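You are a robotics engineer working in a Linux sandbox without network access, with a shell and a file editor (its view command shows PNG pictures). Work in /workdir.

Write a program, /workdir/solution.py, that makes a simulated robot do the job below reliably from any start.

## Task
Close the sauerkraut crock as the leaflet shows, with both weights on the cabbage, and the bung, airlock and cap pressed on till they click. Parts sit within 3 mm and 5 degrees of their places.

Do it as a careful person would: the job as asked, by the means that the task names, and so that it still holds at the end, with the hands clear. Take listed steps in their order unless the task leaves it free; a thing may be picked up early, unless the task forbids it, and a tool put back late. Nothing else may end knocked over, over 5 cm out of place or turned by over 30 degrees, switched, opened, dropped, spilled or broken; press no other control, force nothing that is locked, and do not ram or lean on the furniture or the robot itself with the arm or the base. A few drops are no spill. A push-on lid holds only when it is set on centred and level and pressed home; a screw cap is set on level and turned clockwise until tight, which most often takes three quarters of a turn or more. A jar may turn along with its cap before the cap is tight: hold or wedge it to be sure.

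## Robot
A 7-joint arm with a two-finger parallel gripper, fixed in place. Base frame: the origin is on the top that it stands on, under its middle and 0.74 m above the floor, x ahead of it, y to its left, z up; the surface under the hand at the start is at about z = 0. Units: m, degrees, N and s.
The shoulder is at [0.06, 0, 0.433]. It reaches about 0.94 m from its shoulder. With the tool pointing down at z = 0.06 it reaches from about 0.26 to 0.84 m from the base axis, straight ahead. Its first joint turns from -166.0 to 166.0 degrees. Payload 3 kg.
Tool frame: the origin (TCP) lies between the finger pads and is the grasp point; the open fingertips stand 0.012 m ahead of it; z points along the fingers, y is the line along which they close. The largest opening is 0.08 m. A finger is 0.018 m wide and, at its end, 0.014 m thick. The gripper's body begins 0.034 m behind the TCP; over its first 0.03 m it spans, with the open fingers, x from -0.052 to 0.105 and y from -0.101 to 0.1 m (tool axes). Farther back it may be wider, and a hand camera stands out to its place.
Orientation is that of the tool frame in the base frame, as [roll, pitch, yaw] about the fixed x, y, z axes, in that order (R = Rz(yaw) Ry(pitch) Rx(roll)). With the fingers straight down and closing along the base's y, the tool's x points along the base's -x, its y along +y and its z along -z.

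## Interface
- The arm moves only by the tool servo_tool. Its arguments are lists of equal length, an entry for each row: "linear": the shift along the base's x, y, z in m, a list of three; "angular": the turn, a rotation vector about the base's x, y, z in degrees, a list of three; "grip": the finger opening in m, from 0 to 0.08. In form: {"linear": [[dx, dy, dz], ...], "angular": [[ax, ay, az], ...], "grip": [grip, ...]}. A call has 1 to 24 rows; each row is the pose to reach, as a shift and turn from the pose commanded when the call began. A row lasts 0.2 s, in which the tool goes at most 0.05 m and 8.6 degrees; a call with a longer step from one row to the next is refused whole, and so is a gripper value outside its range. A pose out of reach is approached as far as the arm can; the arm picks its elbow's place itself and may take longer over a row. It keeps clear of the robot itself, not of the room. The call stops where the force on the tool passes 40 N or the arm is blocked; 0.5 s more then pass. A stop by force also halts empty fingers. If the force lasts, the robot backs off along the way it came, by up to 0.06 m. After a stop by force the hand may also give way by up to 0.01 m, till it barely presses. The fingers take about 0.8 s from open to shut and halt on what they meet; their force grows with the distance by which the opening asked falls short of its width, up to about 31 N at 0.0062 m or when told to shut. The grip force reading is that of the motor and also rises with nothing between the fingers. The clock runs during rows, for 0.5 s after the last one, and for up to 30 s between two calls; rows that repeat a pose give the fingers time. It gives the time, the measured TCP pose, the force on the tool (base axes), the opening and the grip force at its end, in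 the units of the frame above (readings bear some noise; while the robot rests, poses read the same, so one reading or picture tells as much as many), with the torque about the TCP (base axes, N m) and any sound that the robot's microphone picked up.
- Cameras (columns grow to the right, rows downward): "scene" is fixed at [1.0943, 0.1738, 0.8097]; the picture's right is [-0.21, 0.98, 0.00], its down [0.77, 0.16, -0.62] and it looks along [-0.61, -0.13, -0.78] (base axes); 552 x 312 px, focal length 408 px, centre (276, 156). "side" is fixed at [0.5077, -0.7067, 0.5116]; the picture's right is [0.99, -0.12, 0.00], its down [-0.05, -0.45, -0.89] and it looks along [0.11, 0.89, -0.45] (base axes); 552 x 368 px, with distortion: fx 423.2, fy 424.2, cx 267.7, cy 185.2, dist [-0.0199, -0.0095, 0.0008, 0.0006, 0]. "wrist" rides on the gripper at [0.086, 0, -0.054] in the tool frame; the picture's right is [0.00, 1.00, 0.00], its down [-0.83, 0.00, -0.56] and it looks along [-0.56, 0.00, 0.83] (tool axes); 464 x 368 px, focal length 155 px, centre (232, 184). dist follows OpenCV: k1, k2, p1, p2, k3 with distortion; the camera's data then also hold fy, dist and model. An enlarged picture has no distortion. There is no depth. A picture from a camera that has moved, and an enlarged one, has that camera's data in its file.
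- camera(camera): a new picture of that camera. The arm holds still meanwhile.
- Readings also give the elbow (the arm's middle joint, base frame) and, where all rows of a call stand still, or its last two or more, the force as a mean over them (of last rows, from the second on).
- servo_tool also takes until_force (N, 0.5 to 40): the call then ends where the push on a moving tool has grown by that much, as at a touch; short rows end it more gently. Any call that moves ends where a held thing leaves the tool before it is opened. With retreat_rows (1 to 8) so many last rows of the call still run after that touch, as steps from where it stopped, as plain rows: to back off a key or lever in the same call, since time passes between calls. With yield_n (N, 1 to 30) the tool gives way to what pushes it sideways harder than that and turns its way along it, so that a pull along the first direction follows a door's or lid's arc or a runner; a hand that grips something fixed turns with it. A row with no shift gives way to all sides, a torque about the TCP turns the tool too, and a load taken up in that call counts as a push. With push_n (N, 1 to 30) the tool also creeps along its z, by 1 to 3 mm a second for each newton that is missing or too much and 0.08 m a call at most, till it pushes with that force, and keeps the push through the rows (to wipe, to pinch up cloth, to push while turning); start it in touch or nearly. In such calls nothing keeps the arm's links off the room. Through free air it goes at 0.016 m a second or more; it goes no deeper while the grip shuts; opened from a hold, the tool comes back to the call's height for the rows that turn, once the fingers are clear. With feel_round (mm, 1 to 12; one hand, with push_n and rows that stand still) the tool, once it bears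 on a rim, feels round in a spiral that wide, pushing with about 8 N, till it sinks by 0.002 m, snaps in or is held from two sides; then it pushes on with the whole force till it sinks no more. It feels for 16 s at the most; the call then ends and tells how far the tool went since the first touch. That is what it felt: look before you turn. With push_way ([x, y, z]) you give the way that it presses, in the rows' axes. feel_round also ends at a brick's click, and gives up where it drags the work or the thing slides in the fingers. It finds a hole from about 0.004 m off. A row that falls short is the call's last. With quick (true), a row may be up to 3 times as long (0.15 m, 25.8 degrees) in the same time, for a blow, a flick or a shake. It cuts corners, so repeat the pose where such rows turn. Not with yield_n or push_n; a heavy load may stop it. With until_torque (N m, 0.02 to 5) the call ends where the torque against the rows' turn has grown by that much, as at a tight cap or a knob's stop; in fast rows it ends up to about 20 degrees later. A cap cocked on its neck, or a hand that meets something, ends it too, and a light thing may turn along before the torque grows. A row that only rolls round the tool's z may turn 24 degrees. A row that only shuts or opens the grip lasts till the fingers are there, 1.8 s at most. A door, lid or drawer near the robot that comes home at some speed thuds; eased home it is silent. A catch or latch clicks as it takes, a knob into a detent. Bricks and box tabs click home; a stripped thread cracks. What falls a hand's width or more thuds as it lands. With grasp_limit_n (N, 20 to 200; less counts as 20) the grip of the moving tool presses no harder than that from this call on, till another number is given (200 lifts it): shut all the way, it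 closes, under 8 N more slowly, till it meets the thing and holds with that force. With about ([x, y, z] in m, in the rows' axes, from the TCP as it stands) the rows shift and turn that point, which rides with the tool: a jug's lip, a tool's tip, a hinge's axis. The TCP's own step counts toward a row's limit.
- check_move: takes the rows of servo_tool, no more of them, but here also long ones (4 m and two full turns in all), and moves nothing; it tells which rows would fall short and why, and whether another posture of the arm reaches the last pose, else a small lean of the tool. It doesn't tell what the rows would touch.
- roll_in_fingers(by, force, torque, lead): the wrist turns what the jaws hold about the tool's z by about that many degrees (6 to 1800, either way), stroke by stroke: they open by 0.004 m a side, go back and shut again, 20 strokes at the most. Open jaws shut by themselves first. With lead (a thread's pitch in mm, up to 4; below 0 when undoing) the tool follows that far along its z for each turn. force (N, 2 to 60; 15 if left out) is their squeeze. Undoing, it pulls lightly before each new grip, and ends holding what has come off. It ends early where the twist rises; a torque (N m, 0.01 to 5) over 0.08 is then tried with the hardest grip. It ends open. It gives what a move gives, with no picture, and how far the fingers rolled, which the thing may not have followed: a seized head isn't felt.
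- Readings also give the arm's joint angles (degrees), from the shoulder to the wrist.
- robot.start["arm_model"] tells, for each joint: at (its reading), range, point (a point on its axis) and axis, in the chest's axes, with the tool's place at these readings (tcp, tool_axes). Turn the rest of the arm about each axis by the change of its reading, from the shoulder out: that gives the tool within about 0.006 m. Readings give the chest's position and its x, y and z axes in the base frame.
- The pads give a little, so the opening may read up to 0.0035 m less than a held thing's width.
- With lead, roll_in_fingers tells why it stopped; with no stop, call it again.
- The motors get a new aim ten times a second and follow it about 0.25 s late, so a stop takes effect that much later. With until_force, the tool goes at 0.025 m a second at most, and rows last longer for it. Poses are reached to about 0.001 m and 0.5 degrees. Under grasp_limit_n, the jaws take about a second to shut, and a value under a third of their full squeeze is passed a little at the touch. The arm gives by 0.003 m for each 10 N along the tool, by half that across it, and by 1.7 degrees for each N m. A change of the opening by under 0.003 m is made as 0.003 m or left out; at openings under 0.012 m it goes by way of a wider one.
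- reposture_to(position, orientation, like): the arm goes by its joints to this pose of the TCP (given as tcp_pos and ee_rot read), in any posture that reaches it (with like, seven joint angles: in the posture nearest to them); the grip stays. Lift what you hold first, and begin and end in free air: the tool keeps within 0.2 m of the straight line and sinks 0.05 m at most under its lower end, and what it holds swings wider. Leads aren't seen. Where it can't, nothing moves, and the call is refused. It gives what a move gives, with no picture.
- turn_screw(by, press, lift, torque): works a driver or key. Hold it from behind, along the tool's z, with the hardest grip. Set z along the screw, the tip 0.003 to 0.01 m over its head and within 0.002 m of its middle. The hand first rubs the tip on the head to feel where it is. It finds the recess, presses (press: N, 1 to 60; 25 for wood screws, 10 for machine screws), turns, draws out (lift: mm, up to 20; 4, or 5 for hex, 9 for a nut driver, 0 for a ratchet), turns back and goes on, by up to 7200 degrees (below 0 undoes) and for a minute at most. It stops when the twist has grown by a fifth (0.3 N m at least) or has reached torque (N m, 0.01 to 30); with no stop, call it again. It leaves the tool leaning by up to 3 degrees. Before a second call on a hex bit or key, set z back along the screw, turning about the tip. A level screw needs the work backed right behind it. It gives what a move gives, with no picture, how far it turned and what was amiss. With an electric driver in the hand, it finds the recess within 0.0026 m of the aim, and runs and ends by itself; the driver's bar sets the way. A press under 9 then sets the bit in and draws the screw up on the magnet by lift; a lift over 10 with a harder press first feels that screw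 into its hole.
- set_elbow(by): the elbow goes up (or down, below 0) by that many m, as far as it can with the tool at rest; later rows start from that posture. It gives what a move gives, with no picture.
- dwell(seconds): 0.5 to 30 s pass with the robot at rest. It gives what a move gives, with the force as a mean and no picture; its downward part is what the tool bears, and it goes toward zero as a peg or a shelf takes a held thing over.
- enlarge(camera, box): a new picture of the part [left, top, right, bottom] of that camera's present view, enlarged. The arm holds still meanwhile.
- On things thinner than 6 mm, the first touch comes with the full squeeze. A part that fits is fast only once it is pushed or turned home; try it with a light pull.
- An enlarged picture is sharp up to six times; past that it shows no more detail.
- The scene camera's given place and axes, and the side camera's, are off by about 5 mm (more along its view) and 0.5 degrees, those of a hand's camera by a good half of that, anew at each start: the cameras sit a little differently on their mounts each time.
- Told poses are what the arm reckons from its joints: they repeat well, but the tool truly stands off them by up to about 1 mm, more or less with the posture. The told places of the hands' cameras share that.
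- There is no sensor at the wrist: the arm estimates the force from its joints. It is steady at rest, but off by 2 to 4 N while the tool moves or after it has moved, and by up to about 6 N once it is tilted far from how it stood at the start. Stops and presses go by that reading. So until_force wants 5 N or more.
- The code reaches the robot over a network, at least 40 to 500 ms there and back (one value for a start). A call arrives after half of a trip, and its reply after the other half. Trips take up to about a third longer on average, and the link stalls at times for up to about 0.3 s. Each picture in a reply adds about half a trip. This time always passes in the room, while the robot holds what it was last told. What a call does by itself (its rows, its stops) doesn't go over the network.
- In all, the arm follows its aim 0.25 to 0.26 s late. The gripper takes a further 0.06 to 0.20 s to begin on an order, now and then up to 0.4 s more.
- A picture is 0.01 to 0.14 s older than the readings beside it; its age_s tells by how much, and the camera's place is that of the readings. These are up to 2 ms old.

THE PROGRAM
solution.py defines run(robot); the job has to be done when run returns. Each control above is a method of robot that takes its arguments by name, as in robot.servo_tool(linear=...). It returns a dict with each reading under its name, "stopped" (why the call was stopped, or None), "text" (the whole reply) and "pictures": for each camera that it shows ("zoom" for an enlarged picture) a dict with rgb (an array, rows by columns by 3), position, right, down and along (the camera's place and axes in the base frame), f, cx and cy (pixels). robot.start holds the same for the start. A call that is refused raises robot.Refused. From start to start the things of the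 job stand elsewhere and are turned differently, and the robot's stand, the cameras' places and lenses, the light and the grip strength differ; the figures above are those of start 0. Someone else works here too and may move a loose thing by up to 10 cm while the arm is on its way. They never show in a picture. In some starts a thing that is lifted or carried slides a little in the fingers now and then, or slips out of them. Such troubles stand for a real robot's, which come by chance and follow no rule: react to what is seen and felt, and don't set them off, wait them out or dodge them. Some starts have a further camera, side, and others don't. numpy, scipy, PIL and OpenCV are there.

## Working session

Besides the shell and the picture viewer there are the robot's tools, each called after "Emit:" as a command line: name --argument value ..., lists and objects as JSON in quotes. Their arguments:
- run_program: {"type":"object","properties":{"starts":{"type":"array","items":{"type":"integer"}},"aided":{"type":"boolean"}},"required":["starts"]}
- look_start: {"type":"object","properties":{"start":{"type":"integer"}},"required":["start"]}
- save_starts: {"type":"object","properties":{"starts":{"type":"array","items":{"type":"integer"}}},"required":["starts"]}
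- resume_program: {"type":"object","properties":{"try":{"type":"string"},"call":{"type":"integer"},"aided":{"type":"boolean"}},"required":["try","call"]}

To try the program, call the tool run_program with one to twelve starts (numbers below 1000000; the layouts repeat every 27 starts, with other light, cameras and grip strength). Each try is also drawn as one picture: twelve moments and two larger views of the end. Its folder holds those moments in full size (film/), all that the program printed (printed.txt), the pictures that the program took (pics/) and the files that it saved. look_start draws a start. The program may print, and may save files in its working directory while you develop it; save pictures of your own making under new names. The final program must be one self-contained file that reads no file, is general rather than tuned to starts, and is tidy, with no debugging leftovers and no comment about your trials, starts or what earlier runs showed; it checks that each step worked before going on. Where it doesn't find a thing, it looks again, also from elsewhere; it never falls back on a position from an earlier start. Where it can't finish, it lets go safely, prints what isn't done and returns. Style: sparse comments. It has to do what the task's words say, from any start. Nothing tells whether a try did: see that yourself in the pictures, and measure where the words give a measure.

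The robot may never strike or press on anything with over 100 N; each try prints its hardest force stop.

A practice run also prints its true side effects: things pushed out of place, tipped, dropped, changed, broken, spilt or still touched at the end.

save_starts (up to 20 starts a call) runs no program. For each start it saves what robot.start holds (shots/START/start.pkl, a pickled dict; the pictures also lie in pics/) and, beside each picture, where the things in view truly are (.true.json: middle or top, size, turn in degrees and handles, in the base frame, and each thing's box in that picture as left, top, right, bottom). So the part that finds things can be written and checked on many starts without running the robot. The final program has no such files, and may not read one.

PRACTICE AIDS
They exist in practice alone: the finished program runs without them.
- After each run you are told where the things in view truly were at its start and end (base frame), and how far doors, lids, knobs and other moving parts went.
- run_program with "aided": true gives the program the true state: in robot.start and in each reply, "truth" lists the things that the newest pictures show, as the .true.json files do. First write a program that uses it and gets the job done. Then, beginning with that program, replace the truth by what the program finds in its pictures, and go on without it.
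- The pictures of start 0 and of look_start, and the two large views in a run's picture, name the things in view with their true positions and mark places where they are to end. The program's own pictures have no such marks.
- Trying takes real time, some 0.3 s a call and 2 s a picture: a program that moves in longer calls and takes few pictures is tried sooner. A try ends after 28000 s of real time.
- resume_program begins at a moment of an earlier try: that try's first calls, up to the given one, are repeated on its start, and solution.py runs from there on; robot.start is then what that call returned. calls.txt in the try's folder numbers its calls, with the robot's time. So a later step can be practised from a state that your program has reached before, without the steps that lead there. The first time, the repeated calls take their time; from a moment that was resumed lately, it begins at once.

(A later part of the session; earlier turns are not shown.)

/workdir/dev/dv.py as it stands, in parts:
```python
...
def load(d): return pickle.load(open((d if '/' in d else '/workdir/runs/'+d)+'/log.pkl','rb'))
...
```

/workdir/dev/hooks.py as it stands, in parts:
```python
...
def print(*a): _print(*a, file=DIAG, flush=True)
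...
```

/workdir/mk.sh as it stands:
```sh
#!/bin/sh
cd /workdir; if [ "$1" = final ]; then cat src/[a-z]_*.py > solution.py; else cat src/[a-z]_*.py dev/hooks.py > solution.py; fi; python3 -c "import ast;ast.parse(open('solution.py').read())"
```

```bash
cd /workdir && for s in 21 24 1081; do echo "== $s"; ls runs/018_start$s | head; cat runs/018_start$s/printed.txt | head -20; ls runs/018_start$s/pics | wc -l; done; sed -n 1,200p runs/018_start21/calls.txt | cut -c1-150 | sed -n 60,130p
```

```text
== 21
calls.txt
film
film.png
pics
printed.txt
solution.py
Trying again: the crock is not seen where it was.
The crock is closed.
180
== 24
calls.txt
film
film.png
pics
printed.txt
solution.py
Trying again: the held thing left the tool; the commanded pose is now the measured one.
Not done: the bell sits 3 mm off centre.
194
== 1081
calls.txt
film
film.png
pics
printed.txt
solution.py
Trying again: the cap cannot be grasped.
Trying again: the cap cannot be grasped.
Trying again: the cap cannot be grasped.
Trying again: the cap cannot be grasped.
Trying again: the cap cannot be grasped.
Trying again: the cap cannot be grasped.
Trying again: the cap cannot be grasped.
Trying again: the cap cannot be grasped.
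Trying again: the cap cannot be grasped.
Trying again: the cap cannot be grasped.
Trying again: the cap cannot be grasped.
Trying again: the cap cannot be grasped.
Trying again: the cap cannot be grasped.
Trying again: the cap cannot be grasped.
Giving up: the cap cannot be grasped.
Not done: the cap is not in its place.
270
60 130.6 s enlarge
61 132.2 s servo_tool
62 133.5 s servo_tool
63 134.5 s servo_tool
64 140.2 s servo_tool
65 145.1 s servo_tool
66 146.8 s servo_tool
67 149.1 s servo_tool
68 150.6 s servo_tool
69 153.1 s reposture_to
70 153.4 s enlarge
71 156.1 s reposture_to
72 156.4 s enlarge
73 161.9 s servo_tool
74 164.0 s reposture_to
75 164.4 s enlarge
76 168.1 s reposture_to
77 171.2 s reposture_to
78 171.5 s enlarge
79 178.2 s servo_tool
80 182.2 s reposture_to
81 182.6 s enlarge
82 183.9 s servo_tool
83 186.9 s servo_tool
84 187.9 s servo_tool
85 189.3 s servo_tool
86 191.1 s servo_tool
87 191.4 s enlarge
88 194.9 s reposture_to
89 196.2 s reposture_to
90 197.4 s servo_tool
91 197.7 s enlarge
92 198.8 s enlarge
93 200.4 s servo_tool
94 201.7 s servo_tool
95 202.7 s servo_tool
96 208.5 s servo_tool
97 213.1 s servo_tool
98 214.3 s servo_tool
99 216.7 s servo_tool
100 218.3 s servo_tool
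101 221.4 s reposture_to
102 221.8 s enlarge
103 224.1 s reposture_to
104 224.4 s enlarge
105 230.8 s servo_tool
106 232.8 s reposture_to
107 233.1 s enlarge
108 237.2 s reposture_to
109 240.3 s reposture_to
110 240.7 s enlarge
111 249.6 s servo_tool
112 251.8 s reposture_to
113 254.1 s reposture_to
114 255.7 s reposture_to
115 256.0 s enlarge
116 257.3 s servo_tool
117 260.4 s servo_tool
118 261.4 s servo_tool
119 263.4 s servo_tool
120 265.3 s servo_tool
121 265.6 s enlarge
122 269.1 s reposture_to
123 271.3 s reposture_to
124 273.6 s reposture_to
125 275.1 s reposture_to
126 276.5 s servo_tool
127 276.8 s enlarge
128 277.6 s enlarge
129 279.8 s servo_tool
130 280.1 s enlarge
```

```bash
cd /workdir && ./mk.sh && cat dev/ov.py dev/dv.py mont.py; ls runs/018_start21/pics | sed -n 1,70p | tr '\n' ' '
```

```text
from dv import *
L=load(sys.argv[1]); ims=[]
for i in [int(a) for a in sys.argv[3:]]:
    l=L[i]; v=mkview(l,inv(MOUNT)@l['lens']@MOUNT)
    im=draw(v,[Thing(*l['fit'][:2])] if 'fit' in l else [],s=1)
    cv2.putText(im,'%d %s %s'%(i,l['tag'],'%s %.2f'%l['fit'][::2] if 'fit' in l else ''),(3,14),0,.5,(255,255,0)); ims.append(im)
mont(ims,'/workdir/pics/m.png',int(sys.argv[2]))
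import sys,glob,pickle,time,os
sys.path.insert(0,'/workdir')
exec(''.join(open(f).read() for f in sorted(glob.glob('/workdir/src/[a-z]_*.py'))))
from mont import mont
np.set_printoptions(precision=2,suppress=True,linewidth=170)
_vi=View.__init__
def _init(s,rgb,*a): _vi(s,rgb,*a); s.rgb=rgb
View.__init__=_init
def load(d): return pickle.load(open((d if '/' in d else '/workdir/runs/'+d)+'/log.pkl','rb'))
def mkview(l,corr=np.eye(4),off=-.5):
    p=l['pic']; cam=frame(p['position'],Rot.from_matrix(np.array([p['right'],p['down'],p['along']]).T).as_matrix())
    hand=None
    if l['cam']=='wrist':
        hand=Thing('hand',cam@inv(MOUNT),Shape(PALM[:1]+fingers(l['last']['gripper_width']))); cam=cam@corr
    return View(p['rgb'],cam,p['f'],(p['cx']+off,p['cy']+off),hand)
def draw(view,things,others=(),s=2,crop=None):
    im=cv2.resize(view.rgb,None,fx=s,fy=s,interpolation=cv2.INTER_CUBIC); U=[]
    for t in things:
        p,way,w=view.outline(t,[o for o in others if o is not t])
        if not len(p): continue
        off,cl,n=view.match(p,way,w,1); uv=view.project(p); U.append(uv)
        for u,o,c,ww in zip(uv,off,cl,w):
            cv2.circle(im,tuple(np.round(((u+.5)*s-.5)*8).astype(int)),9 if abs(ww)>.5 else 5,(0,255,0) if c>.4 and abs(o)<1.2 else (255,0,255),-1,cv2.LINE_AA,3)
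    if crop and U:
        U=np.vstack(U)*s; c=(U.min(0)+U.max(0))/2; h=np.ptp(U,axis=0).max()/2*1.15+6
        im=cv2.warpAffine(im,np.array([[1,0,h-c[0]],[0,1,h-c[1]]])*crop/(2*h),(crop,crop),flags=cv2.INTER_AREA)
    return im
def desc(t): return '%s c%s az%.1f tilt%.1f yaw%.1f m%s'%(t.kind,np.round(t.centre*1000,1),azimuth(t.axis),angle(t.axis,Z),azimuth(t.pose[:3,0]),np.round(t.merit,2))
def placed(kind,centre,R=np.eye(4)):
    return Thing(kind,frame(centre)@R@frame(-SHAPES[kind].centre))
KIND = {'airlock bell':'bell','airlock dust cap':'cap','clear airlock':'airlock','crock leaflet':'leaflet','half moon weight':'weight','rubber bung':'bung','sauerkraut crock':'crock','wooden crock cover':'cover','airlock board':'small board','crock lid board':'large board'}
def truths(s,extra=()):
    import json
    th={}
    for t in [t for f in glob.glob(f'/workdir/shots/{s%27}/pics/*.true.json') for t in json.load(open(f))['things']]+list(extra):
        if t['name'] in KIND: th[(KIND[t['name']],tuple(np.round(t['centre'],2)))]=t
    return [(k,t) for (k,c),t in th.items()]
def guesses(k,t):
    c=np.array(t['centre'])
    if k=='small board': c=c*(1,1,0)+.004*Z
    if t['tilt']>45: return [placed(k,c,turn(Z,t['yaw']+s)@turn(Y,90)) for s in (90,-90)]
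    return [placed(k,c,turn(Z,t['yaw']))]
SURVEYS=sorted(glob.glob('/workdir/runs/00[45]_*'))
def startno(r): return int(r.split('start')[1])

def lview(l,dist=None,ppm=3300):
    v=mkview(l,inv(MOUNT)@l['lens']@MOUNT)
    if dist is not None:
        if np.ndim(dist): dist=np.linalg.norm(v.eye-dist)
        k=ppm*dist/v.focal
        if k<1:
            im=cv2.warpAffine(v.rgb,np.array([[k,0,0],[0,k,0]]),tuple((v.size*k).astype(int)),flags=cv2.INTER_LINEAR)
            v=View(im,v.camera,v.focal*k,v.middle*k,v.hand)
    return v
import sys
from PIL import Image, ImageDraw
def mont(files,out,cols=2,scale=1.0,label=True):
    ims=[Image.open(f).convert('RGB') if isinstance(f,str) else Image.fromarray(f) for f in files]
    ims=[i.resize((int(i.width*scale),int(i.height*scale)),Image.LANCZOS) for i in ims]
    w=max(i.width for i in ims);h=max(i.height for i in ims)
    rows=(len(ims)+cols-1)//cols
    M=Image.new('RGB',(w*cols,h*rows))
    for k,i in enumerate(ims):
        M.paste(i,((k%cols)*w,(k//cols)*h))
        if label and isinstance(files[k],str): ImageDraw.Draw(M).text(((k%cols)*w+3,(k//cols)*h+3),files[k][-36:],fill=(255,255,0))
    M.save(out)
if __name__=='__main__':
    mont(sys.argv[4:],sys.argv[1],int(sys.argv[2]),float(sys.argv[3]))
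000_scene.json 000_scene.png 000_side.json 000_side.png 000_wrist.json 000_wrist.png 004_zoom.json 004_zoom.png 007_wrist.json 007_wrist.png 008_zoom.json 008_zoom.png 011_wrist.json 011_wrist.png 012_zoom.json 012_zoom.png 014_zoom.json 014_zoom.png 015_zoom.json 015_zoom.png 019_zoom.json 019_zoom.png 023_zoom.json 023_zoom.png 026_zoom.json 026_zoom.png 029_zoom.json 029_zoom.png 032_zoom.json 032_zoom.png 036_zoom.json 036_zoom.png 037_zoom.json 037_zoom.png 041_zoom.json 041_zoom.png 045_zoom.json 045_zoom.png 049_zoom.json 049_zoom.png 057_zoom.json 057_zoom.png 062_zoom.json 062_zoom.png 067_zoom.json 067_zoom.png 070_zoom.json 070_zoom.png 073_zoom.json 073_zoom.png 074_zoom.json 074_zoom.png 077_zoom.json 077_zoom.png 089_zoom.json 089_zoom.png 091_zoom.json 091_zoom.png 095_zoom.json 095_zoom.png 099_zoom.json 099_zoom.png 103_zoom.json 103_zoom.png 109_zoom.json 109_zoom.png 114_zoom.json 114_zoom.png 115_zoom.json 115_zoom.png 
```

Emit:
run_program --starts '[21,24,1081]' --aided true

```text
start 21: the program ran to its end; ended at 683 s after 358 calls; force stops 0; side effects: none; picture: runs/019_start21/film.png
truly, at the start (base frame, m): sauerkraut crock middle [0.508, 0.155, 0.058], turned -44.0 degrees; half moon weight middle [0.351, -0.145, 0.021], turned 159.0 degrees; half moon weight middle [0.433, -0.032, 0.024], turned 31.0 degrees; wooden crock cover middle [0.291, 0.062, 0.025], turned 45.0 degrees; airlock bell middle [0.498, 0.285, 0.011], turned 57.0 degrees; rubber bung middle [0.647, 0.197, 0.022], turned -66.0 degrees; clear airlock middle [0.66, 0.315, 0.027], turned -17.0 degrees; airlock dust cap middle [0.708, 0.226, 0.011], turned 145.0 degrees; crock lid board middle [0.339, 0.014, 0.004], turned 45.0 degrees
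truly, at the end (base frame, m): sauerkraut crock middle [0.508, 0.155, 0.058], turned -44.0 degrees; half moon weight middle [0.531, 0.133, 0.088], turned -44.0 degrees; half moon weight middle [0.485, 0.177, 0.088], turned 136.0 degrees; wooden crock cover middle [0.506, 0.156, 0.125], turned 136.0 degrees; airlock bell middle [0.504, 0.156, 0.193], turned 175.0 degrees; rubber bung middle [0.506, 0.156, 0.137], turned -64.0 degrees; clear airlock middle [0.506, 0.156, 0.177], turned 7.0 degrees; airlock dust cap middle [0.506, 0.156, 0.219], turned 165.0 degrees

start 24: the program ran to its end; ended at 846 s after 471 calls; force stops 0; side effects: none; picture: runs/019_start24/film.png
truly, at the start (base frame, m): sauerkraut crock middle [0.325, 0.408, 0.058], turned 92.0 degrees; half moon weight middle [0.433, 0.121, 0.024], turned -30.0 degrees; half moon weight middle [0.41, 0.246, 0.024], turned 90.0 degrees; wooden crock cover middle [0.262, 0.2, 0.025], turned 90.0 degrees; airlock bell middle [0.278, 0.505, 0.011], turned 2.0 degrees; rubber bung middle [0.358, 0.569, 0.022], turned -177.0 degrees; clear airlock middle [0.448, 0.572, 0.018], turned 74.0 degrees; airlock dust cap middle [0.401, 0.664, 0.014], turned 117.0 degrees; crock lid board middle [0.33, 0.2, 0.004], turned 90.0 degrees; airlock board middle [0.35, 0.605, 0.014], turned 90.0 degrees
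truly, at the end (base frame, m): sauerkraut crock middle [0.325, 0.408, 0.058], turned 92.0 degrees; half moon weight middle [0.326, 0.377, 0.088], turned -89.0 degrees; half moon weight middle [0.325, 0.441, 0.088], turned 92.0 degrees; wooden crock cover middle [0.327, 0.408, 0.125], turned 31.0 degrees; airlock bell middle [0.326, 0.407, 0.193], turned -167.0 degrees; rubber bung middle [0.327, 0.408, 0.137], turned -167.0 degrees; clear airlock middle [0.327, 0.408, 0.177], turned 170.0 degrees; airlock dust cap middle [0.327, 0.408, 0.219], turned 105.0 degrees

start 1081: the program ran to its end; ended at 644 s after 415 calls; force stops 0; side effects: none; picture: runs/019_start1081/film.png
truly, at the start (base frame, m): sauerkraut crock middle [0.321, 0.458, 0.058], turned 97.0 degrees; half moon weight middle [0.426, 0.147, 0.021], turned 110.0 degrees; half moon weight middle [0.41, 0.296, 0.024], turned 90.0 degrees; wooden crock cover middle [0.262, 0.25, 0.025], turned 90.0 degrees; airlock bell middle [0.289, 0.621, 0.029], turned 85.0 degrees; rubber bung middle [0.355, 0.614, 0.022], turned 169.0 degrees; clear airlock middle [0.275, 0.688, 0.027], turned 6.0 degrees; airlock dust cap middle [0.43, 0.707, 0.012], turned 66.0 degrees; crock leaflet middle [0.037, 0.464, 0.133], turned 84.0 degrees; crock lid board middle [0.33, 0.25, 0.004], turned 90.0 degrees; airlock board middle [0.348, 0.655, 0.014], turned 89.0 degrees
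truly, at the end (base frame, m): sauerkraut crock middle [0.321, 0.458, 0.058], turned 97.0 degrees; half moon weight middle [0.325, 0.426, 0.088], turned -83.0 degrees; half moon weight middle [0.317, 0.49, 0.088], turned 96.0 degrees; wooden crock cover middle [0.32, 0.457, 0.125], turned 127.0 degrees; airlock bell middle [0.322, 0.457, 0.193], turned 91.0 degrees; rubber bung middle [0.32, 0.457, 0.137], turned 162.0 degrees; clear airlock middle [0.32, 0.457, 0.177], turned 160.0 degrees; airlock dust cap middle [0.32, 0.457, 0.219], turned -32.0 degrees
```

```bash
cd /workdir && ls runs/018_start21/pics/*.png | sed -n 20,45p | tr '\n' ' '; cat runs/018_start21/pics/091_zoom.json; python3 mont.py pics/m.png 4 0.8 $(ls runs/018_start21/pics/*.png | sed -n 22,37p)
```

```text
runs/018_start21/pics/049_zoom.png runs/018_start21/pics/057_zoom.png runs/018_start21/pics/062_zoom.png runs/018_start21/pics/067_zoom.png runs/018_start21/pics/070_zoom.png runs/018_start21/pics/073_zoom.png runs/018_start21/pics/074_zoom.png runs/018_start21/pics/077_zoom.png runs/018_start21/pics/089_zoom.png runs/018_start21/pics/091_zoom.png runs/018_start21/pics/095_zoom.png runs/018_start21/pics/099_zoom.png runs/018_start21/pics/103_zoom.png runs/018_start21/pics/109_zoom.png runs/018_start21/pics/114_zoom.png runs/018_start21/pics/115_zoom.png runs/018_start21/pics/127_zoom.png runs/018_start21/pics/129_zoom.png runs/018_start21/pics/132_zoom.png runs/018_start21/pics/136_zoom.png runs/018_start21/pics/142_zoom.png runs/018_start21/pics/149_zoom.png runs/018_start21/pics/155_zoom.png runs/018_start21/pics/156_zoom.png runs/018_start21/pics/159_zoom.png runs/018_start21/pics/169_zoom.png {"position": [0.5002, 0.0484, 0.2934], "right": [-0.9844, 0.176, 0.0022], "down": [0.1637, 0.9115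, 0.3772], "along": [0.0643, 0.3716, -0.9261], "f": 704.1, "cx": 204.7, "cy": 245.3, "age_s": 0.02}
```

View /workdir/pics/m.png

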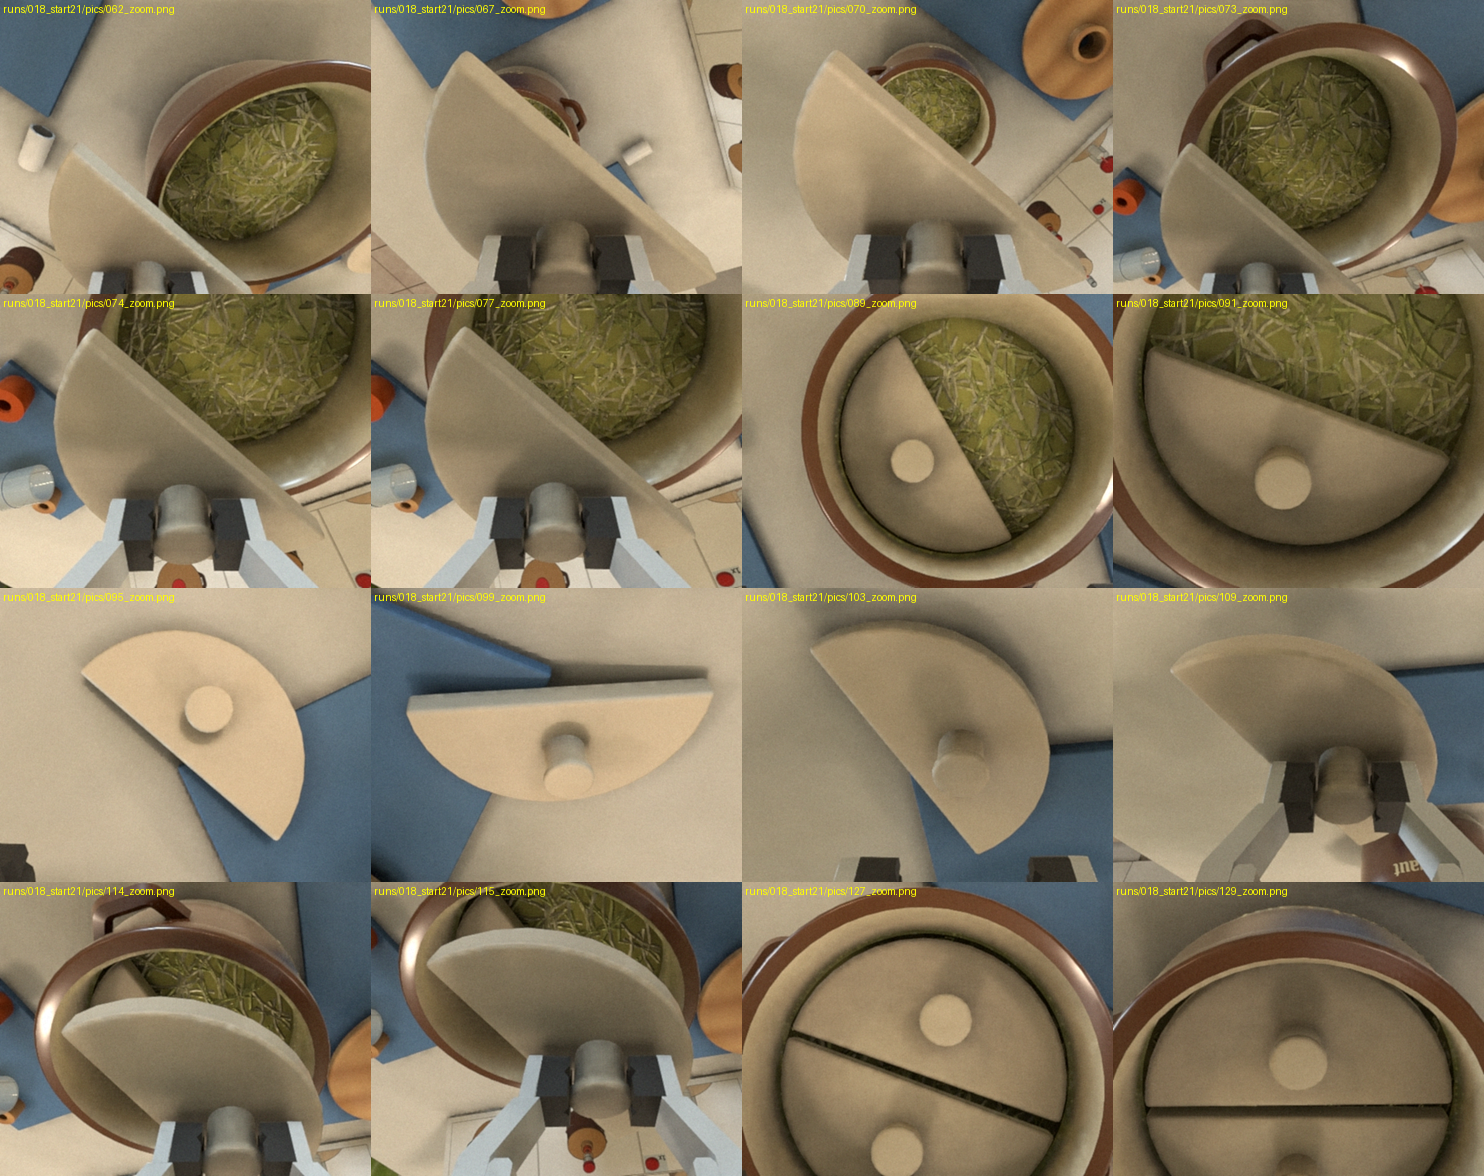

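```bash
cd /workdir && cat dev/offs.py; for r in 014 016 017 019; do python3 dev/offs.py $r; done
```

```text
from dv import *
for r in sorted(sum((glob.glob('/workdir/runs/%s*/log.pkl'%a) for a in sys.argv[1:]),[])):
    L=pickle.load(open(r,'rb')); T={}
    for l in L:
        for k in {t['name'] for t in l['truth'] or []}:
            x=[t for t in l['truth'] if t['name']==k]
            if 'weight' not in k or len(x)==2: T[k]=x
    c=np.array(T['sauerkraut crock'][0]['centre']); y=T['sauerkraut crock'][0]['yaw']; out=[]
    for k in ('half moon weight','wooden crock cover','rubber bung','clear airlock','airlock bell','airlock dust cap'):
        for t in T.get(k,[]):
            d=(np.array(t['centre'])-c)[:2]*1000
            if 'weight' in k:
                d=d@turn(Z,y)[:2,:2]; d[0]=abs(d[0])-31.6; out.append('w %.1f,%.1f y%+d'%(*d,(t['yaw']-y+90)%180-90))
            else: out.append('%s %d,%d%s'%(k.split()[-1][:4],*np.round(d),' t%d'%t['tilt'] if t['tilt'] else ''))
    print(r.split('/')[-2],' | '.join(out))
014_start12 w 0.6,0.4 y-1 | w -0.3,1.3 y+0 | cove 1,0 | bung 1,0 | airl 1,0 | bell 2,-1 | cap 1,0
014_start13 w -0.5,-0.7 y+0 | w 0.5,0.8 y+0 | cove -2,0 | bung -2,0 | airl -2,0 | bell -1,1 | cap 166,-165 t180
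014_start15 w 0.4,-0.0 y+0 | w 1.4,0.0 y+0 | cove 0,1 | bung 0,1 | airl 0,1 | bell 0,2 | cap 0,1
014_start16 w 0.5,-0.3 y+0 | w 0.4,-0.7 y+0 | cove 1,-1 | bung 1,-1 | airl 1,-1 | bell -1,-2 | cap 1,-1
014_start17 w -0.6,2.1 y+0 | w 0.6,-0.5 y+0 | cove -1,-1 | bung -1,-1 | airl -1,-1 | bell 0,-2 | cap -1,-1
014_start18 w 0.6,-0.1 y+0 | w 0.6,0.1 y+0 | cove 0,0 | bung 0,0 | airl 0,0 | bell 0,0 | cap 0,0
014_start19 w 1.4,0.0 y+0 | w -0.6,0.0 y+0 | cove 1,0 | bung 1,0 | airl 1,0 | bell 2,0 | cap 1,0
016_start14 w 0.6,-0.1 y-1 | w 0.5,-0.9 y+0 | cove 2,0 | bung 2,0 | airl 2,0 | bell 2,0 | cap 2,0
016_start40 w 0.5,-0.8 y+1 | w 0.5,0.8 y+0 | cove 0,1 | bung 0,1 | airl 0,1 | bell 1,1 | cap 0,1
016_start56 w 0.7,0.1 y+0 | w 0.7,-0.1 y+0 | cove 0,0 | bung 0,0 | airl 0,0 | bell -2,-1 | cap 0,0
016_start60 w -1.0,-0.4 y-1 | w 0.9,0.8 y-1 | cove 0,0 | bung 0,0 | airl 0,0 | bell -1,2 | cap 0,0
016_start9 w 0.0,-0.2 y-1 | w 1.0,-0.1 y+0 | cove 0,0 | bung 0,0 | airl 0,0 | bell 0,0 | cap 0,0
016_start91 w 0.4,-0.7 y+1 | w 0.5,-0.3 y+0 | cove 0,0 | bung 0,0 | airl 0,0 | bell 0,1 | cap 0,0
017_start108 w 0.6,1.2 y+0 | w 0.0,-0.4 y+0 | cove 0,-2 | bung 0,-2 | airl 0,-2 | bell -1,-2 | cap 0,-2
017_start112 w 0.5,-0.2 y+0 | w 0.5,0.2 y+0 | cove -1,0 | bung -1,0 | airl -1,0 | bell -1,1 | cap -1,0
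017_start119 w -0.5,-0.3 y+0 | w 1.5,0.1 y+0 | cove -1,-1 | bung -1,-1 | airl -1,-1 | bell -1,-2 | cap -1,-1
017_start123 w 0.4,-0.4 y+0 | w 0.4,-0.6 y+0 | cove -1,0 | bung -1,0 | airl -1,0 | bell -2,0 | cap -1,0
017_start142 w -0.6,-0.5 y-1 | w 0.4,-0.6 y+0 | cove 1,0 | bung 1,0 | airl 1,0 | bell 2,-1 | cap 1,0
017_start143 w 1.2,-0.4 y+0 | w -1.0,0.9 y-1 | cove 0,-1 | bung 0,-1 | airl 0,-1 | bell -1,-1 | cap 0,-1
017_start165 w -0.8,-0.9 y+0 | w 0.8,-0.2 y+0 | cove -2,0 | bung -2,0 | airl -2,0 | bell -2,-1 | cap -2,0
017_start178 w 0.5,-0.3 y+0 | w 0.4,-0.7 y+1 | cove 0,-1 | bung 0,-1 | airl 0,-1 | bell 0,-1 | cap 0,-1
019_start1081 w 0.6,-0.1 y+0 | w 0.6,0.1 y-1 | cove -1,-1 | bung -1,-1 | airl -1,-1 | bell 1,-1 | cap -1,-1
019_start21 w 0.2,0.2 y+0 | w 0.2,-0.2 y+0 | cove -2,1 | bung -2,1 | airl -2,1 | bell -4,1 | cap -2,1
019_start24 w -0.6,0.1 y-1 | w 1.4,-1.2 y+0 | cove 2,0 | bung 2,0 | airl 2,0 | bell 1,-1 | cap 2,0
```

```bash
cd /workdir && grep -n -B12 -A8 "lower: let go" runs/019_start21/diag.txt | grep -A30 "choose_grip: bell" | head -60; grep -n "bell" runs/019_start21/diag.txt | head -20
```

```text
128-  #272 p68 choose_grip: bell lean 10 roll 0 beta 80 s 42 off 2 open 37 room 1.4 (state 5) [6s]
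129-  #281 p70 measure_held: o[-40.5  -0.1   9.6] axis[80.   0.4 -9.9] m0.69  err[-1.2  1.4  1.2] tilt90 [0s]
130-  #281 p70 pick: width 22.3 [0s]
131-  #286 p70 vantage: [0. 0. 0.] [0s]
132-  #288 p71 sight: [ 0.4  0.7 -0. ] m0.51 76 err[0.  0.5 1.2] tilt0 [0s]
133-  #289 p72 measure_held: o[-40.4  -0.1   9.7] axis[ 80.    0.1 -10. ] m0.68  err[0.7 0.4 1.5] tilt0 [0s]
134-     slide dev [ 0.6  0.5 -0.4] rot [0.2 0.2 0.2] F [-4.  -0.6  1.4]
135-     slide dev [-0.  -0.3 -0.1] rot [-0.3 -0.3  0.1] F [-3.2  1.8  1.3]
136-     slide dev [ 0.   0.2 -0. ] rot [ 0.2 -0.3  0.1] F [-2.9  1.7  0.7]
137-     slide dev [ 0.4 -0.4  0.6] rot [-0.4  0.2 -0.4] F [-3.   0.5  0. ]
138:  #296 p72 lower: let go at [ 0.4 -0.4  0. ] from seat [0s]
139-  #302 p74 inspect: True bell c[507.  155.8 193.6] az-166 tilt0.0 m0.51 err[-0.  -0.2  0.6] tilt0 [3s]
140-     correct airlock True [-0.5 -0.7  0.1] m0.80
141-  #302 p74 misfit: [ 0.4 -0.8  0.   0. ] [1s]
142-  #308 p76 inspect: True cap c[708.3 226.2  11. ] az1 tilt13.8 m0.80 err[ 0.3  0.2 -0. ] tilt14 [5s]
143-  #308 p76 misfit: [ 213.6 -208.9   13.8    0. ] [0s]
144-  #308 p76 choose_grip: cap lean 9 roll 1 beta -5 s 12 off 0 open 60 room 1.2 (state 6) [1s]
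145-  #317 p78 measure_held: o[ 0.6  0.1 13.1] axis[ -4.6  -0.3 -85.4] m0.74  err[ 0.7 -0.4  0.4] tilt14 [0s]
146-  #317 p78 pick: width 45.1 [0s]
147-  #320 p78 vantage: [0. 0. 0.] [0s]
148-  #322 p79 sight: [-0.6  0.  -0. ] m0.63 76 err[-1.1 -0.2  1.3] tilt0 [1s]
149-  #323 p80 measure_held: o[ 0.4  0.2 13.3] axis[ -4.6  -0.7 -85.3] m0.75  err[ 0.6 -0.5 -0.3] tilt0 [0s]
150-     slide dev [-0.  -0.2  0.1] rot [-0.1 -0.2  0.2] F [0.5 0.4 0.8]
151-     slide dev [-0.3  0.2 -0.2] rot [-0.1 -0.1  0.1] F [-0.4 -1.3  1.7]
152-     slide dev [1.1 0.4 0.1] rot [ 0.2  0.2 -0.1] F [-0.6  1.5  0.9]
153-     #327 servo_tool z=228.0 F=[1.6 0.4 0.8] stopped in row 14: the force on the tool changed by as much as was asked; the commanded pose now lies on the r []
154-     slide dev [-0.  -0.3  2.8] rot [ 0.2  0.3 -0.2] F [1.6 0.4 0.8]
155:  #329 p80 lower: let go at [-0.  -0.3  0. ] from seat [0s]
156-  #335 p82 inspect: True cap c[505.9 155.6 220. ] az15 tilt0.0 m0.84 err[-0.1 -0.4 -0. ] tilt0 [4s]
157-     correct airlock True [-0.3  0.  -0.1] m0.42
158-  #335 p82 misfit: [0.4 0.2 0.  0. ] [0s]
16:    bell c[493.7 287.7  11.8] az145 tilt89.3 m0.61 err[-4.3  2.7  0.8] tilt90 [34s]
126:  #272 p68 inspect: True bell c[497.8 285.3  11.8] az147 tilt90.0 m0.68 err[-0.2  0.3  0.8] tilt90 [3s]
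128:  #272 p68 choose_grip: bell lean 10 roll 0 beta 80 s 42 off 2 open 37 room 1.4 (state 5) [6s]
139:  #302 p74 inspect: True bell c[507.  155.8 193.6] az-166 tilt0.0 m0.51 err[-0.  -0.2  0.6] tilt0 [3s]
```

```bash
cd /workdir && cat > dev/belltrack.py <<'E'
from dv import *
for r in sorted(sum((glob.glob('/workdir/runs/%s*/log.pkl'%a) for a in sys.argv[1:]),[])):
    L=pickle.load(open(r,'rb')); out=[]; A=None
    for i,l in enumerate(L):
        T={t['name']:t for t in l['truth'] or []}
        A=T.get('clear airlock',A); b=T.get('airlock bell')
        if b and A and abs(b['centre'][2]-.193)<.004 and np.hypot(*(np.array(b['centre'])-A['centre'])[:2])<.008:
            d=(np.array(b['centre'])-A['centre'])*1000
            s='%.0f,%.0f t%d y%d'%(d[0],d[1],b['tilt'],b['yaw'])
            out.append('%s:%s'%(l['tag'][:4],s))
    print(r.split('/')[-2],' | '.join(out))
print(b)
E
cd dev && python3 belltrack.py 014 016 017 019
```

```text
014_start12 insp:0,-1 t0 y-28 | insp:0,-1 t0 y-28 | insp:0,-1 t0 y-28 | insp:0,-1 t0 y-28 | pick:0,-1 t0 y-28 | meas:0,-1 t0 y-28 | sigh:0,-1 t0 y-28 | meas:0,-1 t0 y-28 | insp:0,-1 t0 y-28 | insp:0,-1 t0 y-28 | pres:0,-1 t0 y-28 | insp:1,-1 t0 y-28 | insp:1,-1 t0 y-28
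014_start13 insp:1,1 t0 y96 | insp:1,1 t0 y96 | insp:1,1 t0 y96 | insp:1,1 t0 y96 | pick:1,1 t0 y96 | meas:1,1 t0 y96 | :1,1 t0 y96 | foll:1,1 t0 y96 | find:1,1 t0 y96 | insp:1,1 t0 y96 | insp:1,1 t0 y96 | insp:1,1 t0 y96 | insp:1,1 t0 y96 | insp:1,1 t0 y96 | insp:1,1 t0 y96 | pick:1,1 t0 y96 | meas:1,1 t0 y96 | :1,1 t0 y96 | foll:1,1 t0 y96 | find:1,1 t0 y96 | insp:1,1 t0 y96 | insp:1,1 t0 y96 | insp:1,1 t0 y96 | insp:1,1 t0 y96 | insp:1,1 t0 y96 | insp:1,1 t0 y96 | pick:1,1 t0 y96 | meas:1,1 t0 y96 | sigh:1,1 t0 y96 | meas:1,1 t0 y96 | foll:1,1 t0 y96 | sigh:1,1 t0 y96 | meas:1,1 t0 y96 | foll:1,1 t0 y96 | sigh:1,1 t0 y96 | meas:1,1 t0 y96 | foll:1,1 t0 y96 | meas:1,1 t0 y96 | insp:1,1 t0 y96 | insp:1,1 t0 y96 | pick:1,1 t0 y96 | meas:1,1 t0 y96 | sigh:1,1 t0 y96 | meas:1,1 t0 y96 | foll:1,1 t0 y96 | sigh:1,1 t0 y96 | meas:1,1 t0 y96 | foll:1,1 t0 y96 | sigh:1,1 t0 y96 | meas:1,1 t0 y96 | foll:1,1 t0 y96 | meas:1,1 t0 y96 | meas:1,1 t0 y96 | sigh:1,1 t0 y96 | meas:1,1 t0 y96 | foll:1,1 t0 y96 | sigh:1,1 t0 y96 | meas:1,1 t0 y96 | foll:1,1 t0 y96 | sigh:1,1 t0 y96 | meas:1,1 t0 y96 | foll:1,1 t0 y96 | meas:1,1 t0 y96 | insp:1,1 t0 y96 | insp:1,1 t0 y96 | pick:1,1 t0 y96 | meas:1,1 t0 y96 | sigh:1,1 t0 y96 | meas:1,1 t0 y96 | meas:1,1 t0 y96
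014_start15 insp:0,1 t0 y-73 | insp:0,1 t0 y-73 | insp:0,1 t0 y-73 | insp:0,1 t0 y-73 | pick:0,1 t0 y-73 | meas:0,1 t0 y-73 | sigh:0,1 t0 y-73 | meas:0,1 t0 y-73 | insp:0,1 t0 y-73 | insp:0,1 t0 y-73 | pres:0,1 t0 y-73 | insp:0,1 t0 y-73 | insp:0,1 t0 y-73
014_start16 insp:-2,-1 t0 y-125 | insp:-2,-1 t0 y-125 | insp:-2,-1 t0 y-125 | insp:-2,-1 t0 y-125 | pick:-2,-1 t0 y-125 | meas:-2,-1 t0 y-125 | sigh:-2,-1 t0 y-125 | meas:-2,-1 t0 y-125 | insp:-2,-1 t0 y-125 | insp:-2,-1 t0 y-125 | pres:-2,-1 t0 y-125 | insp:-2,-1 t0 y-125 | insp:-2,-1 t0 y-125
014_start17 insp:0,-1 t0 y83 | insp:0,-1 t0 y83 | insp:0,-1 t0 y83 | insp:0,-1 t0 y83 | pick:0,-1 t0 y83 | meas:0,-1 t0 y83 | sigh:0,-1 t0 y83 | meas:0,-1 t0 y83 | insp:0,-1 t0 y83 | insp:0,-1 t0 y83 | pres:0,-1 t0 y83 | insp:1,-1 t0 y83 | insp:1,-1 t0 y83
014_start18 insp:0,1 t0 y-117 | insp:0,1 t0 y-117 | insp:0,1 t0 y-117 | insp:0,1 t0 y-117 | pick:0,1 t0 y-117 | meas:0,1 t0 y-117 | sigh:0,1 t0 y-117 | meas:0,1 t0 y-117 | insp:0,0 t0 y-117 | insp:0,0 t0 y-117 | pres:0,0 t0 y-117 | insp:0,0 t0 y-117 | insp:0,0 t0 y-117
014_start19 insp:2,0 t0 y-25 | insp:2,0 t0 y-25 | insp:2,0 t0 y-25 | insp:2,0 t0 y-25 | pick:2,0 t0 y-25 | meas:2,0 t0 y-25 | sigh:2,0 t0 y-25 | meas:2,0 t0 y-25 | insp:2,0 t0 y-25 | insp:2,0 t0 y-25 | pres:2,0 t0 y-25 | insp:1,0 t0 y-25 | insp:1,0 t0 y-25
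016_start14 insp:0,0 t0 y98 | insp:0,0 t0 y98 | insp:0,0 t0 y98 | insp:0,0 t0 y98 | pick:0,0 t0 y98 | meas:0,0 t0 y98 | sigh:0,0 t0 y98 | meas:0,0 t0 y98 | insp:0,0 t0 y97 | insp:0,0 t0 y97 | pres:0,0 t0 y97 | insp:0,0 t0 y97 | insp:0,0 t0 y97
016_start40 insp:1,0 t0 y134 | insp:1,0 t0 y134 | insp:1,0 t0 y134 | insp:1,0 t0 y134 | pick:1,0 t0 y134 | meas:1,0 t0 y134 | sigh:1,0 t0 y134 | meas:1,0 t0 y134 | meas:1,0 t0 y134 | meas:1,0 t0 y134 | insp:1,0 t0 y134 | insp:1,0 t0 y134 | pres:1,0 t0 y134 | insp:1,0 t0 y134 | insp:1,0 t0 y134
016_start56 insp:-1,0 t0 y-150 | insp:-1,0 t0 y-150 | insp:-1,0 t0 y-150 | insp:-1,0 t0 y-150 | pick:-1,0 t0 y-150 | meas:-1,0 t0 y-150 | sigh:-1,0 t0 y-150 | meas:-1,0 t0 y-150 | insp:-2,-1 t0 y-150 | insp:-2,-1 t0 y-150 | pres:-2,-1 t0 y-150 | insp:-2,-1 t0 y-150 | insp:-2,-1 t0 y-150
016_start60 insp:-1,2 t0 y103 | insp:-1,2 t0 y103 | insp:-1,2 t0 y103 | insp:-1,2 t0 y103 | pick:-1,2 t0 y103 | meas:-1,2 t0 y103 | sigh:-1,2 t0 y103 | meas:-1,2 t0 y103 | insp:-1,2 t0 y103 | insp:-1,2 t0 y103 | pres:-1,2 t0 y103 | insp:-1,2 t0 y103 | insp:-1,2 t0 y103
016_start9 insp:0,-1 t0 y32 | insp:0,-1 t0 y32 | insp:0,-1 t0 y32 | insp:0,-1 t0 y32 | pick:0,-1 t0 y32 | meas:0,-1 t0 y32 | :0,-1 t0 y32 | foll:0,-1 t0 y32 | find:0,-1 t0 y32 | insp:0,-1 t0 y32 | insp:0,-1 t0 y32 | insp:0,-1 t0 y32 | insp:0,-1 t0 y32 | insp:0,-1 t0 y32 | insp:0,-1 t0 y32 | pick:0,-1 t0 y32 | meas:0,-1 t0 y32 | sigh:0,-1 t0 y32 | meas:0,-1 t0 y32 | insp:0,0 t0 y32 | insp:0,0 t0 y32 | pres:0,0 t0 y32 | insp:0,0 t0 y32 | insp:0,0 t0 y32
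016_start91 insp:0,0 t0 y-25 | insp:0,0 t0 y-25 | insp:0,0 t0 y-25 | insp:0,0 t0 y-25 | pick:0,0 t0 y-25 | meas:0,0 t0 y-25 | sigh:0,0 t0 y-25 | meas:0,0 t0 y-25 | insp:0,1 t0 y-25 | insp:0,1 t0 y-25 | pres:0,1 t0 y-25 | insp:0,1 t0 y-25 | insp:0,1 t0 y-25
017_start108 insp:-1,0 t0 y-34 | insp:-1,0 t0 y-34 | insp:-1,0 t0 y-34 | insp:-1,0 t0 y-34 | pick:-1,0 t0 y-34 | meas:-1,0 t0 y-34 | sigh:-1,0 t0 y-34 | meas:-1,0 t0 y-34 | insp:-1,0 t0 y-34 | insp:-1,0 t0 y-34 | pres:-1,0 t0 y-34 | insp:-1,0 t0 y-34 | insp:-1,0 t0 y-34
017_start112 insp:-1,1 t0 y-51 | insp:-1,1 t0 y-51 | insp:-1,1 t0 y-51 | insp:-1,1 t0 y-51 | pick:-1,1 t0 y-51 | meas:-1,1 t0 y-51 | sigh:-1,1 t0 y-51 | meas:-1,1 t0 y-51 | insp:0,1 t0 y-50 | insp:0,1 t0 y-50 | pres:0,1 t0 y-50 | insp:0,1 t0 y-50 | insp:0,1 t0 y-50
017_start119 insp:0,-1 t0 y-31 | insp:0,-1 t0 y-31 | insp:0,-1 t0 y-31 | insp:0,-1 t0 y-31 | pick:0,-1 t0 y-31 | meas:0,-1 t0 y-31 | sigh:0,-1 t0 y-31 | meas:0,-1 t0 y-31 | insp:0,-1 t0 y-31 | insp:0,-1 t0 y-31 | pres:0,-1 t0 y-31 | insp:0,-1 t0 y-31 | insp:0,-1 t0 y-31
017_start123 insp:-1,0 t0 y-135 | insp:-1,0 t0 y-135 | insp:-1,0 t0 y-135 | insp:-1,0 t0 y-135 | pick:-1,0 t0 y-135 | meas:-1,0 t0 y-135 | sigh:-1,0 t0 y-135 | meas:-1,0 t0 y-135 | insp:-1,0 t0 y-135 | insp:-1,0 t0 y-135 | pres:-1,0 t0 y-135 | insp:-1,0 t0 y-135 | insp:-1,0 t0 y-135
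017_start142 insp:1,-1 t0 y-141 | insp:1,-1 t0 y-141 | insp:1,-1 t0 y-141 | insp:1,-1 t0 y-141 | pick:1,-1 t0 y-141 | meas:1,-1 t0 y-141 | sigh:1,-1 t0 y-141 | meas:1,-1 t0 y-141 | insp:1,-1 t0 y-141 | insp:1,-1 t0 y-141 | pres:1,-1 t0 y-141 | insp:1,-1 t0 y-141 | insp:1,-1 t0 y-141
017_start143 insp:0,-1 t0 y104 | insp:0,-1 t0 y104 | insp:0,-1 t0 y104 | insp:0,-1 t0 y104 | pick:0,-1 t0 y104 | meas:0,-1 t0 y104 | sigh:0,-1 t0 y104 | meas:0,-1 t0 y104 | insp:-1,0 t0 y104 | insp:-1,0 t0 y104 | pres:-1,0 t0 y104 | insp:-1,0 t0 y104 | insp:-1,0 t0 y104
017_start165 insp:0,0 t0 y93 | insp:0,0 t0 y93 | insp:0,0 t0 y93 | insp:0,0 t0 y93 | pick:0,0 t0 y93 | meas:0,0 t0 y93 | sigh:0,0 t0 y93 | meas:0,0 t0 y93 | insp:0,-1 t0 y93 | insp:0,-1 t0 y93 | pres:0,-1 t0 y93 | insp:0,-1 t0 y93 | insp:0,-1 t0 y93
017_start178 insp:0,-1 t0 y-114 | insp:0,-1 t0 y-114 | insp:0,-1 t0 y-114 | insp:0,-1 t0 y-114 | pick:0,-1 t0 y-114 | meas:0,-1 t0 y-114 | sigh:0,-1 t0 y-114 | meas:0,-1 t0 y-114 | insp:0,0 t0 y-114 | insp:0,0 t0 y-114 | pres:0,0 t0 y-114 | insp:0,0 t0 y-114 | insp:0,0 t0 y-114
019_start1081 insp:2,-1 t0 y91 | insp:2,-1 t0 y91 | insp:2,-1 t0 y91 | insp:2,-1 t0 y91 | pick:2,-1 t0 y91 | meas:2,-1 t0 y91 | sigh:2,-1 t0 y91 | meas:2,-1 t0 y91 | meas:2,-1 t0 y91 | meas:2,-1 t0 y91 | insp:2,0 t0 y91 | insp:2,0 t0 y91 | pres:2,0 t0 y91 | insp:2,0 t0 y91 | insp:2,0 t0 y91
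019_start21 insp:0,0 t0 y176 | insp:0,0 t0 y176 | insp:0,0 t0 y176 | insp:0,0 t0 y176 | pick:0,0 t0 y176 | meas:0,0 t0 y176 | sigh:0,0 t0 y176 | meas:0,0 t0 y176 | insp:-2,0 t0 y175 | insp:-2,0 t0 y175 | pres:-2,0 t0 y175 | insp:-2,0 t0 y175 | insp:-2,0 t0 y175
019_start24 insp:-1,-1 t0 y-167 | insp:-1,-1 t0 y-167 | insp:-1,-1 t0 y-167 | insp:-1,-1 t0 y-167 | pick:-1,-1 t0 y-167 | meas:-1,-1 t0 y-167 | sigh:-1,-1 t0 y-167 | meas:-1,-1 t0 y-167 | insp:-1,-1 t0 y-167 | insp:-1,-1 t0 y-167 | pres:-1,-1 t0 y-167 | insp:-1,-1 t0 y-167 | insp:-1,-1 t0 y-167
{'name': 'airlock bell', 'centre': [0.326, 0.407, 0.193], 'size': [0.023, 0.022, 0.042], 'yaw': -167.0, 'tilt': 0, 'foot_top_z': [0.172, 0.214]}
```

```bash
cd /workdir && cat > dev/covtrack.py <<'E'
from dv import *
for r in sorted(sum((glob.glob('/workdir/runs/%s*/log.pkl'%a) for a in sys.argv[1:]),[])):
    L=pickle.load(open(r,'rb')); out=[]; S={}; last=None
    for i,l in enumerate(L):
        for t in l['truth'] or []: S[t['name']]=t
        A=S.get('sauerkraut crock'); b=S.get('wooden crock cover')
        if b and A and abs(b['centre'][2]-.125)<.002 and np.hypot(*(np.array(b['centre'])-A['centre'])[:2])<.008:
            d=(np.array(b['centre'])-A['centre'])*1000
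            on=''.join(k.split()[-1][:2]+('%d'%round(S[k]['centre'][2]*1000)) for k in ('rubber bung','clear airlock','airlock bell','airlock dust cap') if k in S and S[k]['centre'][2]>.12 and np.hypot(*(np.array(S[k]['centre'])-A['centre'])[:2])<.01)[-5:]
            s='%.0f,%.0f'%(d[0],d[1])
            if s!=last: out.append('%s %s: %s'%(l['tag'][:4],on,s))
            last=s
    print(r.split('/')[-2],' | '.join(out))
E
cd dev && python3 covtrack.py 014 016 017 019; cd ..; grep -h -A12 "choose_grip: cover" runs/019_start21/diag.txt runs/019_start24/diag.txt | cut -c1-150 | head -40
```

```text
014_start12 insp : 1,0 | insp bu137: 2,0 | insp ai179: 1,0
014_start13 insp : -1,0 | insp ai179: -2,0
014_start15 insp : 0,1
014_start16 insp : 0,0 | insp bu138: 0,1 | insp bu137: 0,0 | insp ai179: 1,-1
014_start17 insp : 0,0 | insp ai179: 0,-1 | insp ca220: -1,-1
014_start18 insp : 0,0
014_start19 insp : 0,0 | insp ca219: 1,0
016_start14 insp : 0,0 | insp bu138: 2,0
016_start40 insp : -1,0 | insp bu138: 0,0 | insp bu137: 0,1
016_start56 insp : 0,0
016_start60 insp : 0,0
016_start9 insp : 0,1 | insp ca220: 0,0
016_start91 insp : 0,0 | insp be193: 0,1 | insp ca220: 0,0
017_start108 insp : 0,-1 | insp ai179: 0,-2
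017_start112 insp : 0,0 | insp ca220: -1,0
017_start119 insp : 0,0 | insp ca220: -1,-1
017_start123 insp : 0,-1 | insp bu137: 0,0 | insp ca220: -1,0
017_start142 insp : 1,0
017_start143 insp : 0,0 | insp ca220: 0,-1
017_start165 insp : -1,0 | insp ai179: -2,0
017_start178 insp : 0,-1 | insp bu138: 0,0 | insp ca220: 0,-1
019_start1081 insp : 0,0 | insp ai179: -1,-1 | insp ai177: -1,0 | insp ca220: -1,-1
019_start21 insp : 0,0 | foll bu137: -1,0 | insp ai179: -1,1 | insp ca220: -2,1
019_start24 insp : 0,0 | insp bu138: 1,-1 | insp ai179: 1,0 | insp be193: 2,0
  #101 p32 choose_grip: cover lean 0 roll -0 beta -0 s 32 off 0 open 58 room 5.0 (state 2) [1s]
  #112 p34 measure_held: o[ 0.7  0.2 31.9] axis[  0.1  -0.3 -89.6] m0.77  err[0.  0.4 0.6] tilt0 [0s]
  #112 p34 pick: width 42.4 [1s]
  #116 p34 vantage: [10.5 -5.8  0. ] [0s]
  #118 p35 sight: [ 0.2 -0.1 -0. ] m0.69 69 err[-0.1  0.2  0.1] tilt0 [0s]
  #119 p36 measure_held: o[ 0.7  0.3 32. ] axis[  0.2  -0.4 -89.6] m0.78  err[-0.4  0.3  0.6] tilt0 [0s]
  #121 p37 measure_held: o[ 0.6  0.3 32. ] axis[  0.1  -0.4 -89.5] m0.76  err[ 0.1 -0.1  0.2] tilt0 [0s]
     slide dev [ 0.2  1.  -0.6] rot [-0.3 -0.1  0.1] F [-0.7  0.1 -2.3]
     slide dev [ 0.1 -1.   0.5] rot [0.2 0.  0. ] F [-1.1  0.2 -1. ]
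     slide dev [0.  0.6 0. ] rot [-0.3  0.   0.1] F [ 0.1  0.1 -1.3]
     slide dev [0.2 0.1 2. ] rot [ 0.2 -0.1 -0.3] F [-0.4  0.2  1.1]
  #127 p37 lower: let go at [0.2 0.1 0. ] from seat [0s]
  #133 p39 inspect: True cover c[508.5 155.4 123.9] az91 tilt0.1 m0.73 err[ 0.5  0.4 -1.1] tilt0 [6s]
--
  #97 p32 choose_grip: cover lean 0 roll 0 beta 0 s 32 off 0 open 58 room 5.0 (state 2) [1s]
  #108 p34 measure_held: o[-0.4 -0.1 31.2] axis[ -0.    0.1 -89.9] m0.85  err[0.1 0.3 0.8] tilt0 [0s]
  #108 p34 pick: width 42.5 [1s]
  #112 p34 vantage: [-8.7  8.2  0. ] [0s]
  #114 p35 sight: [ 0.1 -0.4  0.1] m0.72 78 err[ 0.3 -0.1  0.1] tilt0 [0s]
  #115 p36 measure_held: o[-0.3 -0.1 31.2] axis[ -0.2   0.2 -89.7] m0.85  err[ 0.2 -0.5  0.2] tilt0 [0s]
  #117 p37 measure_held: o[-0.5 -0.1 31.3] axis[ -0.2   0.2 -89.7] m0.85  err[-0.   0.2  0.7] tilt0 [0s]
     slide dev [ 0.2  0.5 -0.2] rot [ 0.2  0.  -0. ] F [ 0.8  1.2 -2.1]
     slide dev [ 0.3 -0.3  0. ] rot [-0.1  0.4 -0. ] F [-0.6  1.4 -1. ]
     slide dev [ 0.2 -0.1  0. ] rot [-0.1 -0.4  0.1] F [ 0.   1.  -1.6]
     #121 servo_tool z=139.2 F=[-0.8  0.8  1. ] stopped in row 13: the force on the tool changed by as much as was asked; the commanded pose now lies 
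     slide dev [-0.1 -0.3  1.8] rot [ 0.   0.1 -0. ] F [-0.8  0.8  1. ]
  #123 p37 lower: let go at [-0.1 -0.3  0. ] from seat [0s]
```

```bash
cd /workdir && ls runs/018_start24/pics/*.png | tail -24 | tr '\n' ' '; python3 mont.py pics/m.png 4 0.8 $(ls runs/018_start24/pics/*.png | tail -20 | head -12)
```

```text
runs/018_start24/pics/323_zoom.png runs/018_start24/pics/327_zoom.png runs/018_start24/pics/333_zoom.png runs/018_start24/pics/339_zoom.png runs/018_start24/pics/344_zoom.png runs/018_start24/pics/354_zoom.png runs/018_start24/pics/357_zoom.png runs/018_start24/pics/360_zoom.png runs/018_start24/pics/366_zoom.png runs/018_start24/pics/373_zoom.png runs/018_start24/pics/374_zoom.png runs/018_start24/pics/385_zoom.png runs/018_start24/pics/387_zoom.png runs/018_start24/pics/392_zoom.png runs/018_start24/pics/394_zoom.png runs/018_start24/pics/397_zoom.png runs/018_start24/pics/403_zoom.png runs/018_start24/pics/408_zoom.png runs/018_start24/pics/409_zoom.png runs/018_start24/pics/420_zoom.png runs/018_start24/pics/423_zoom.png runs/018_start24/pics/426_zoom.png runs/018_start24/pics/442_zoom.png runs/018_start24/pics/445_zoom.png 
```

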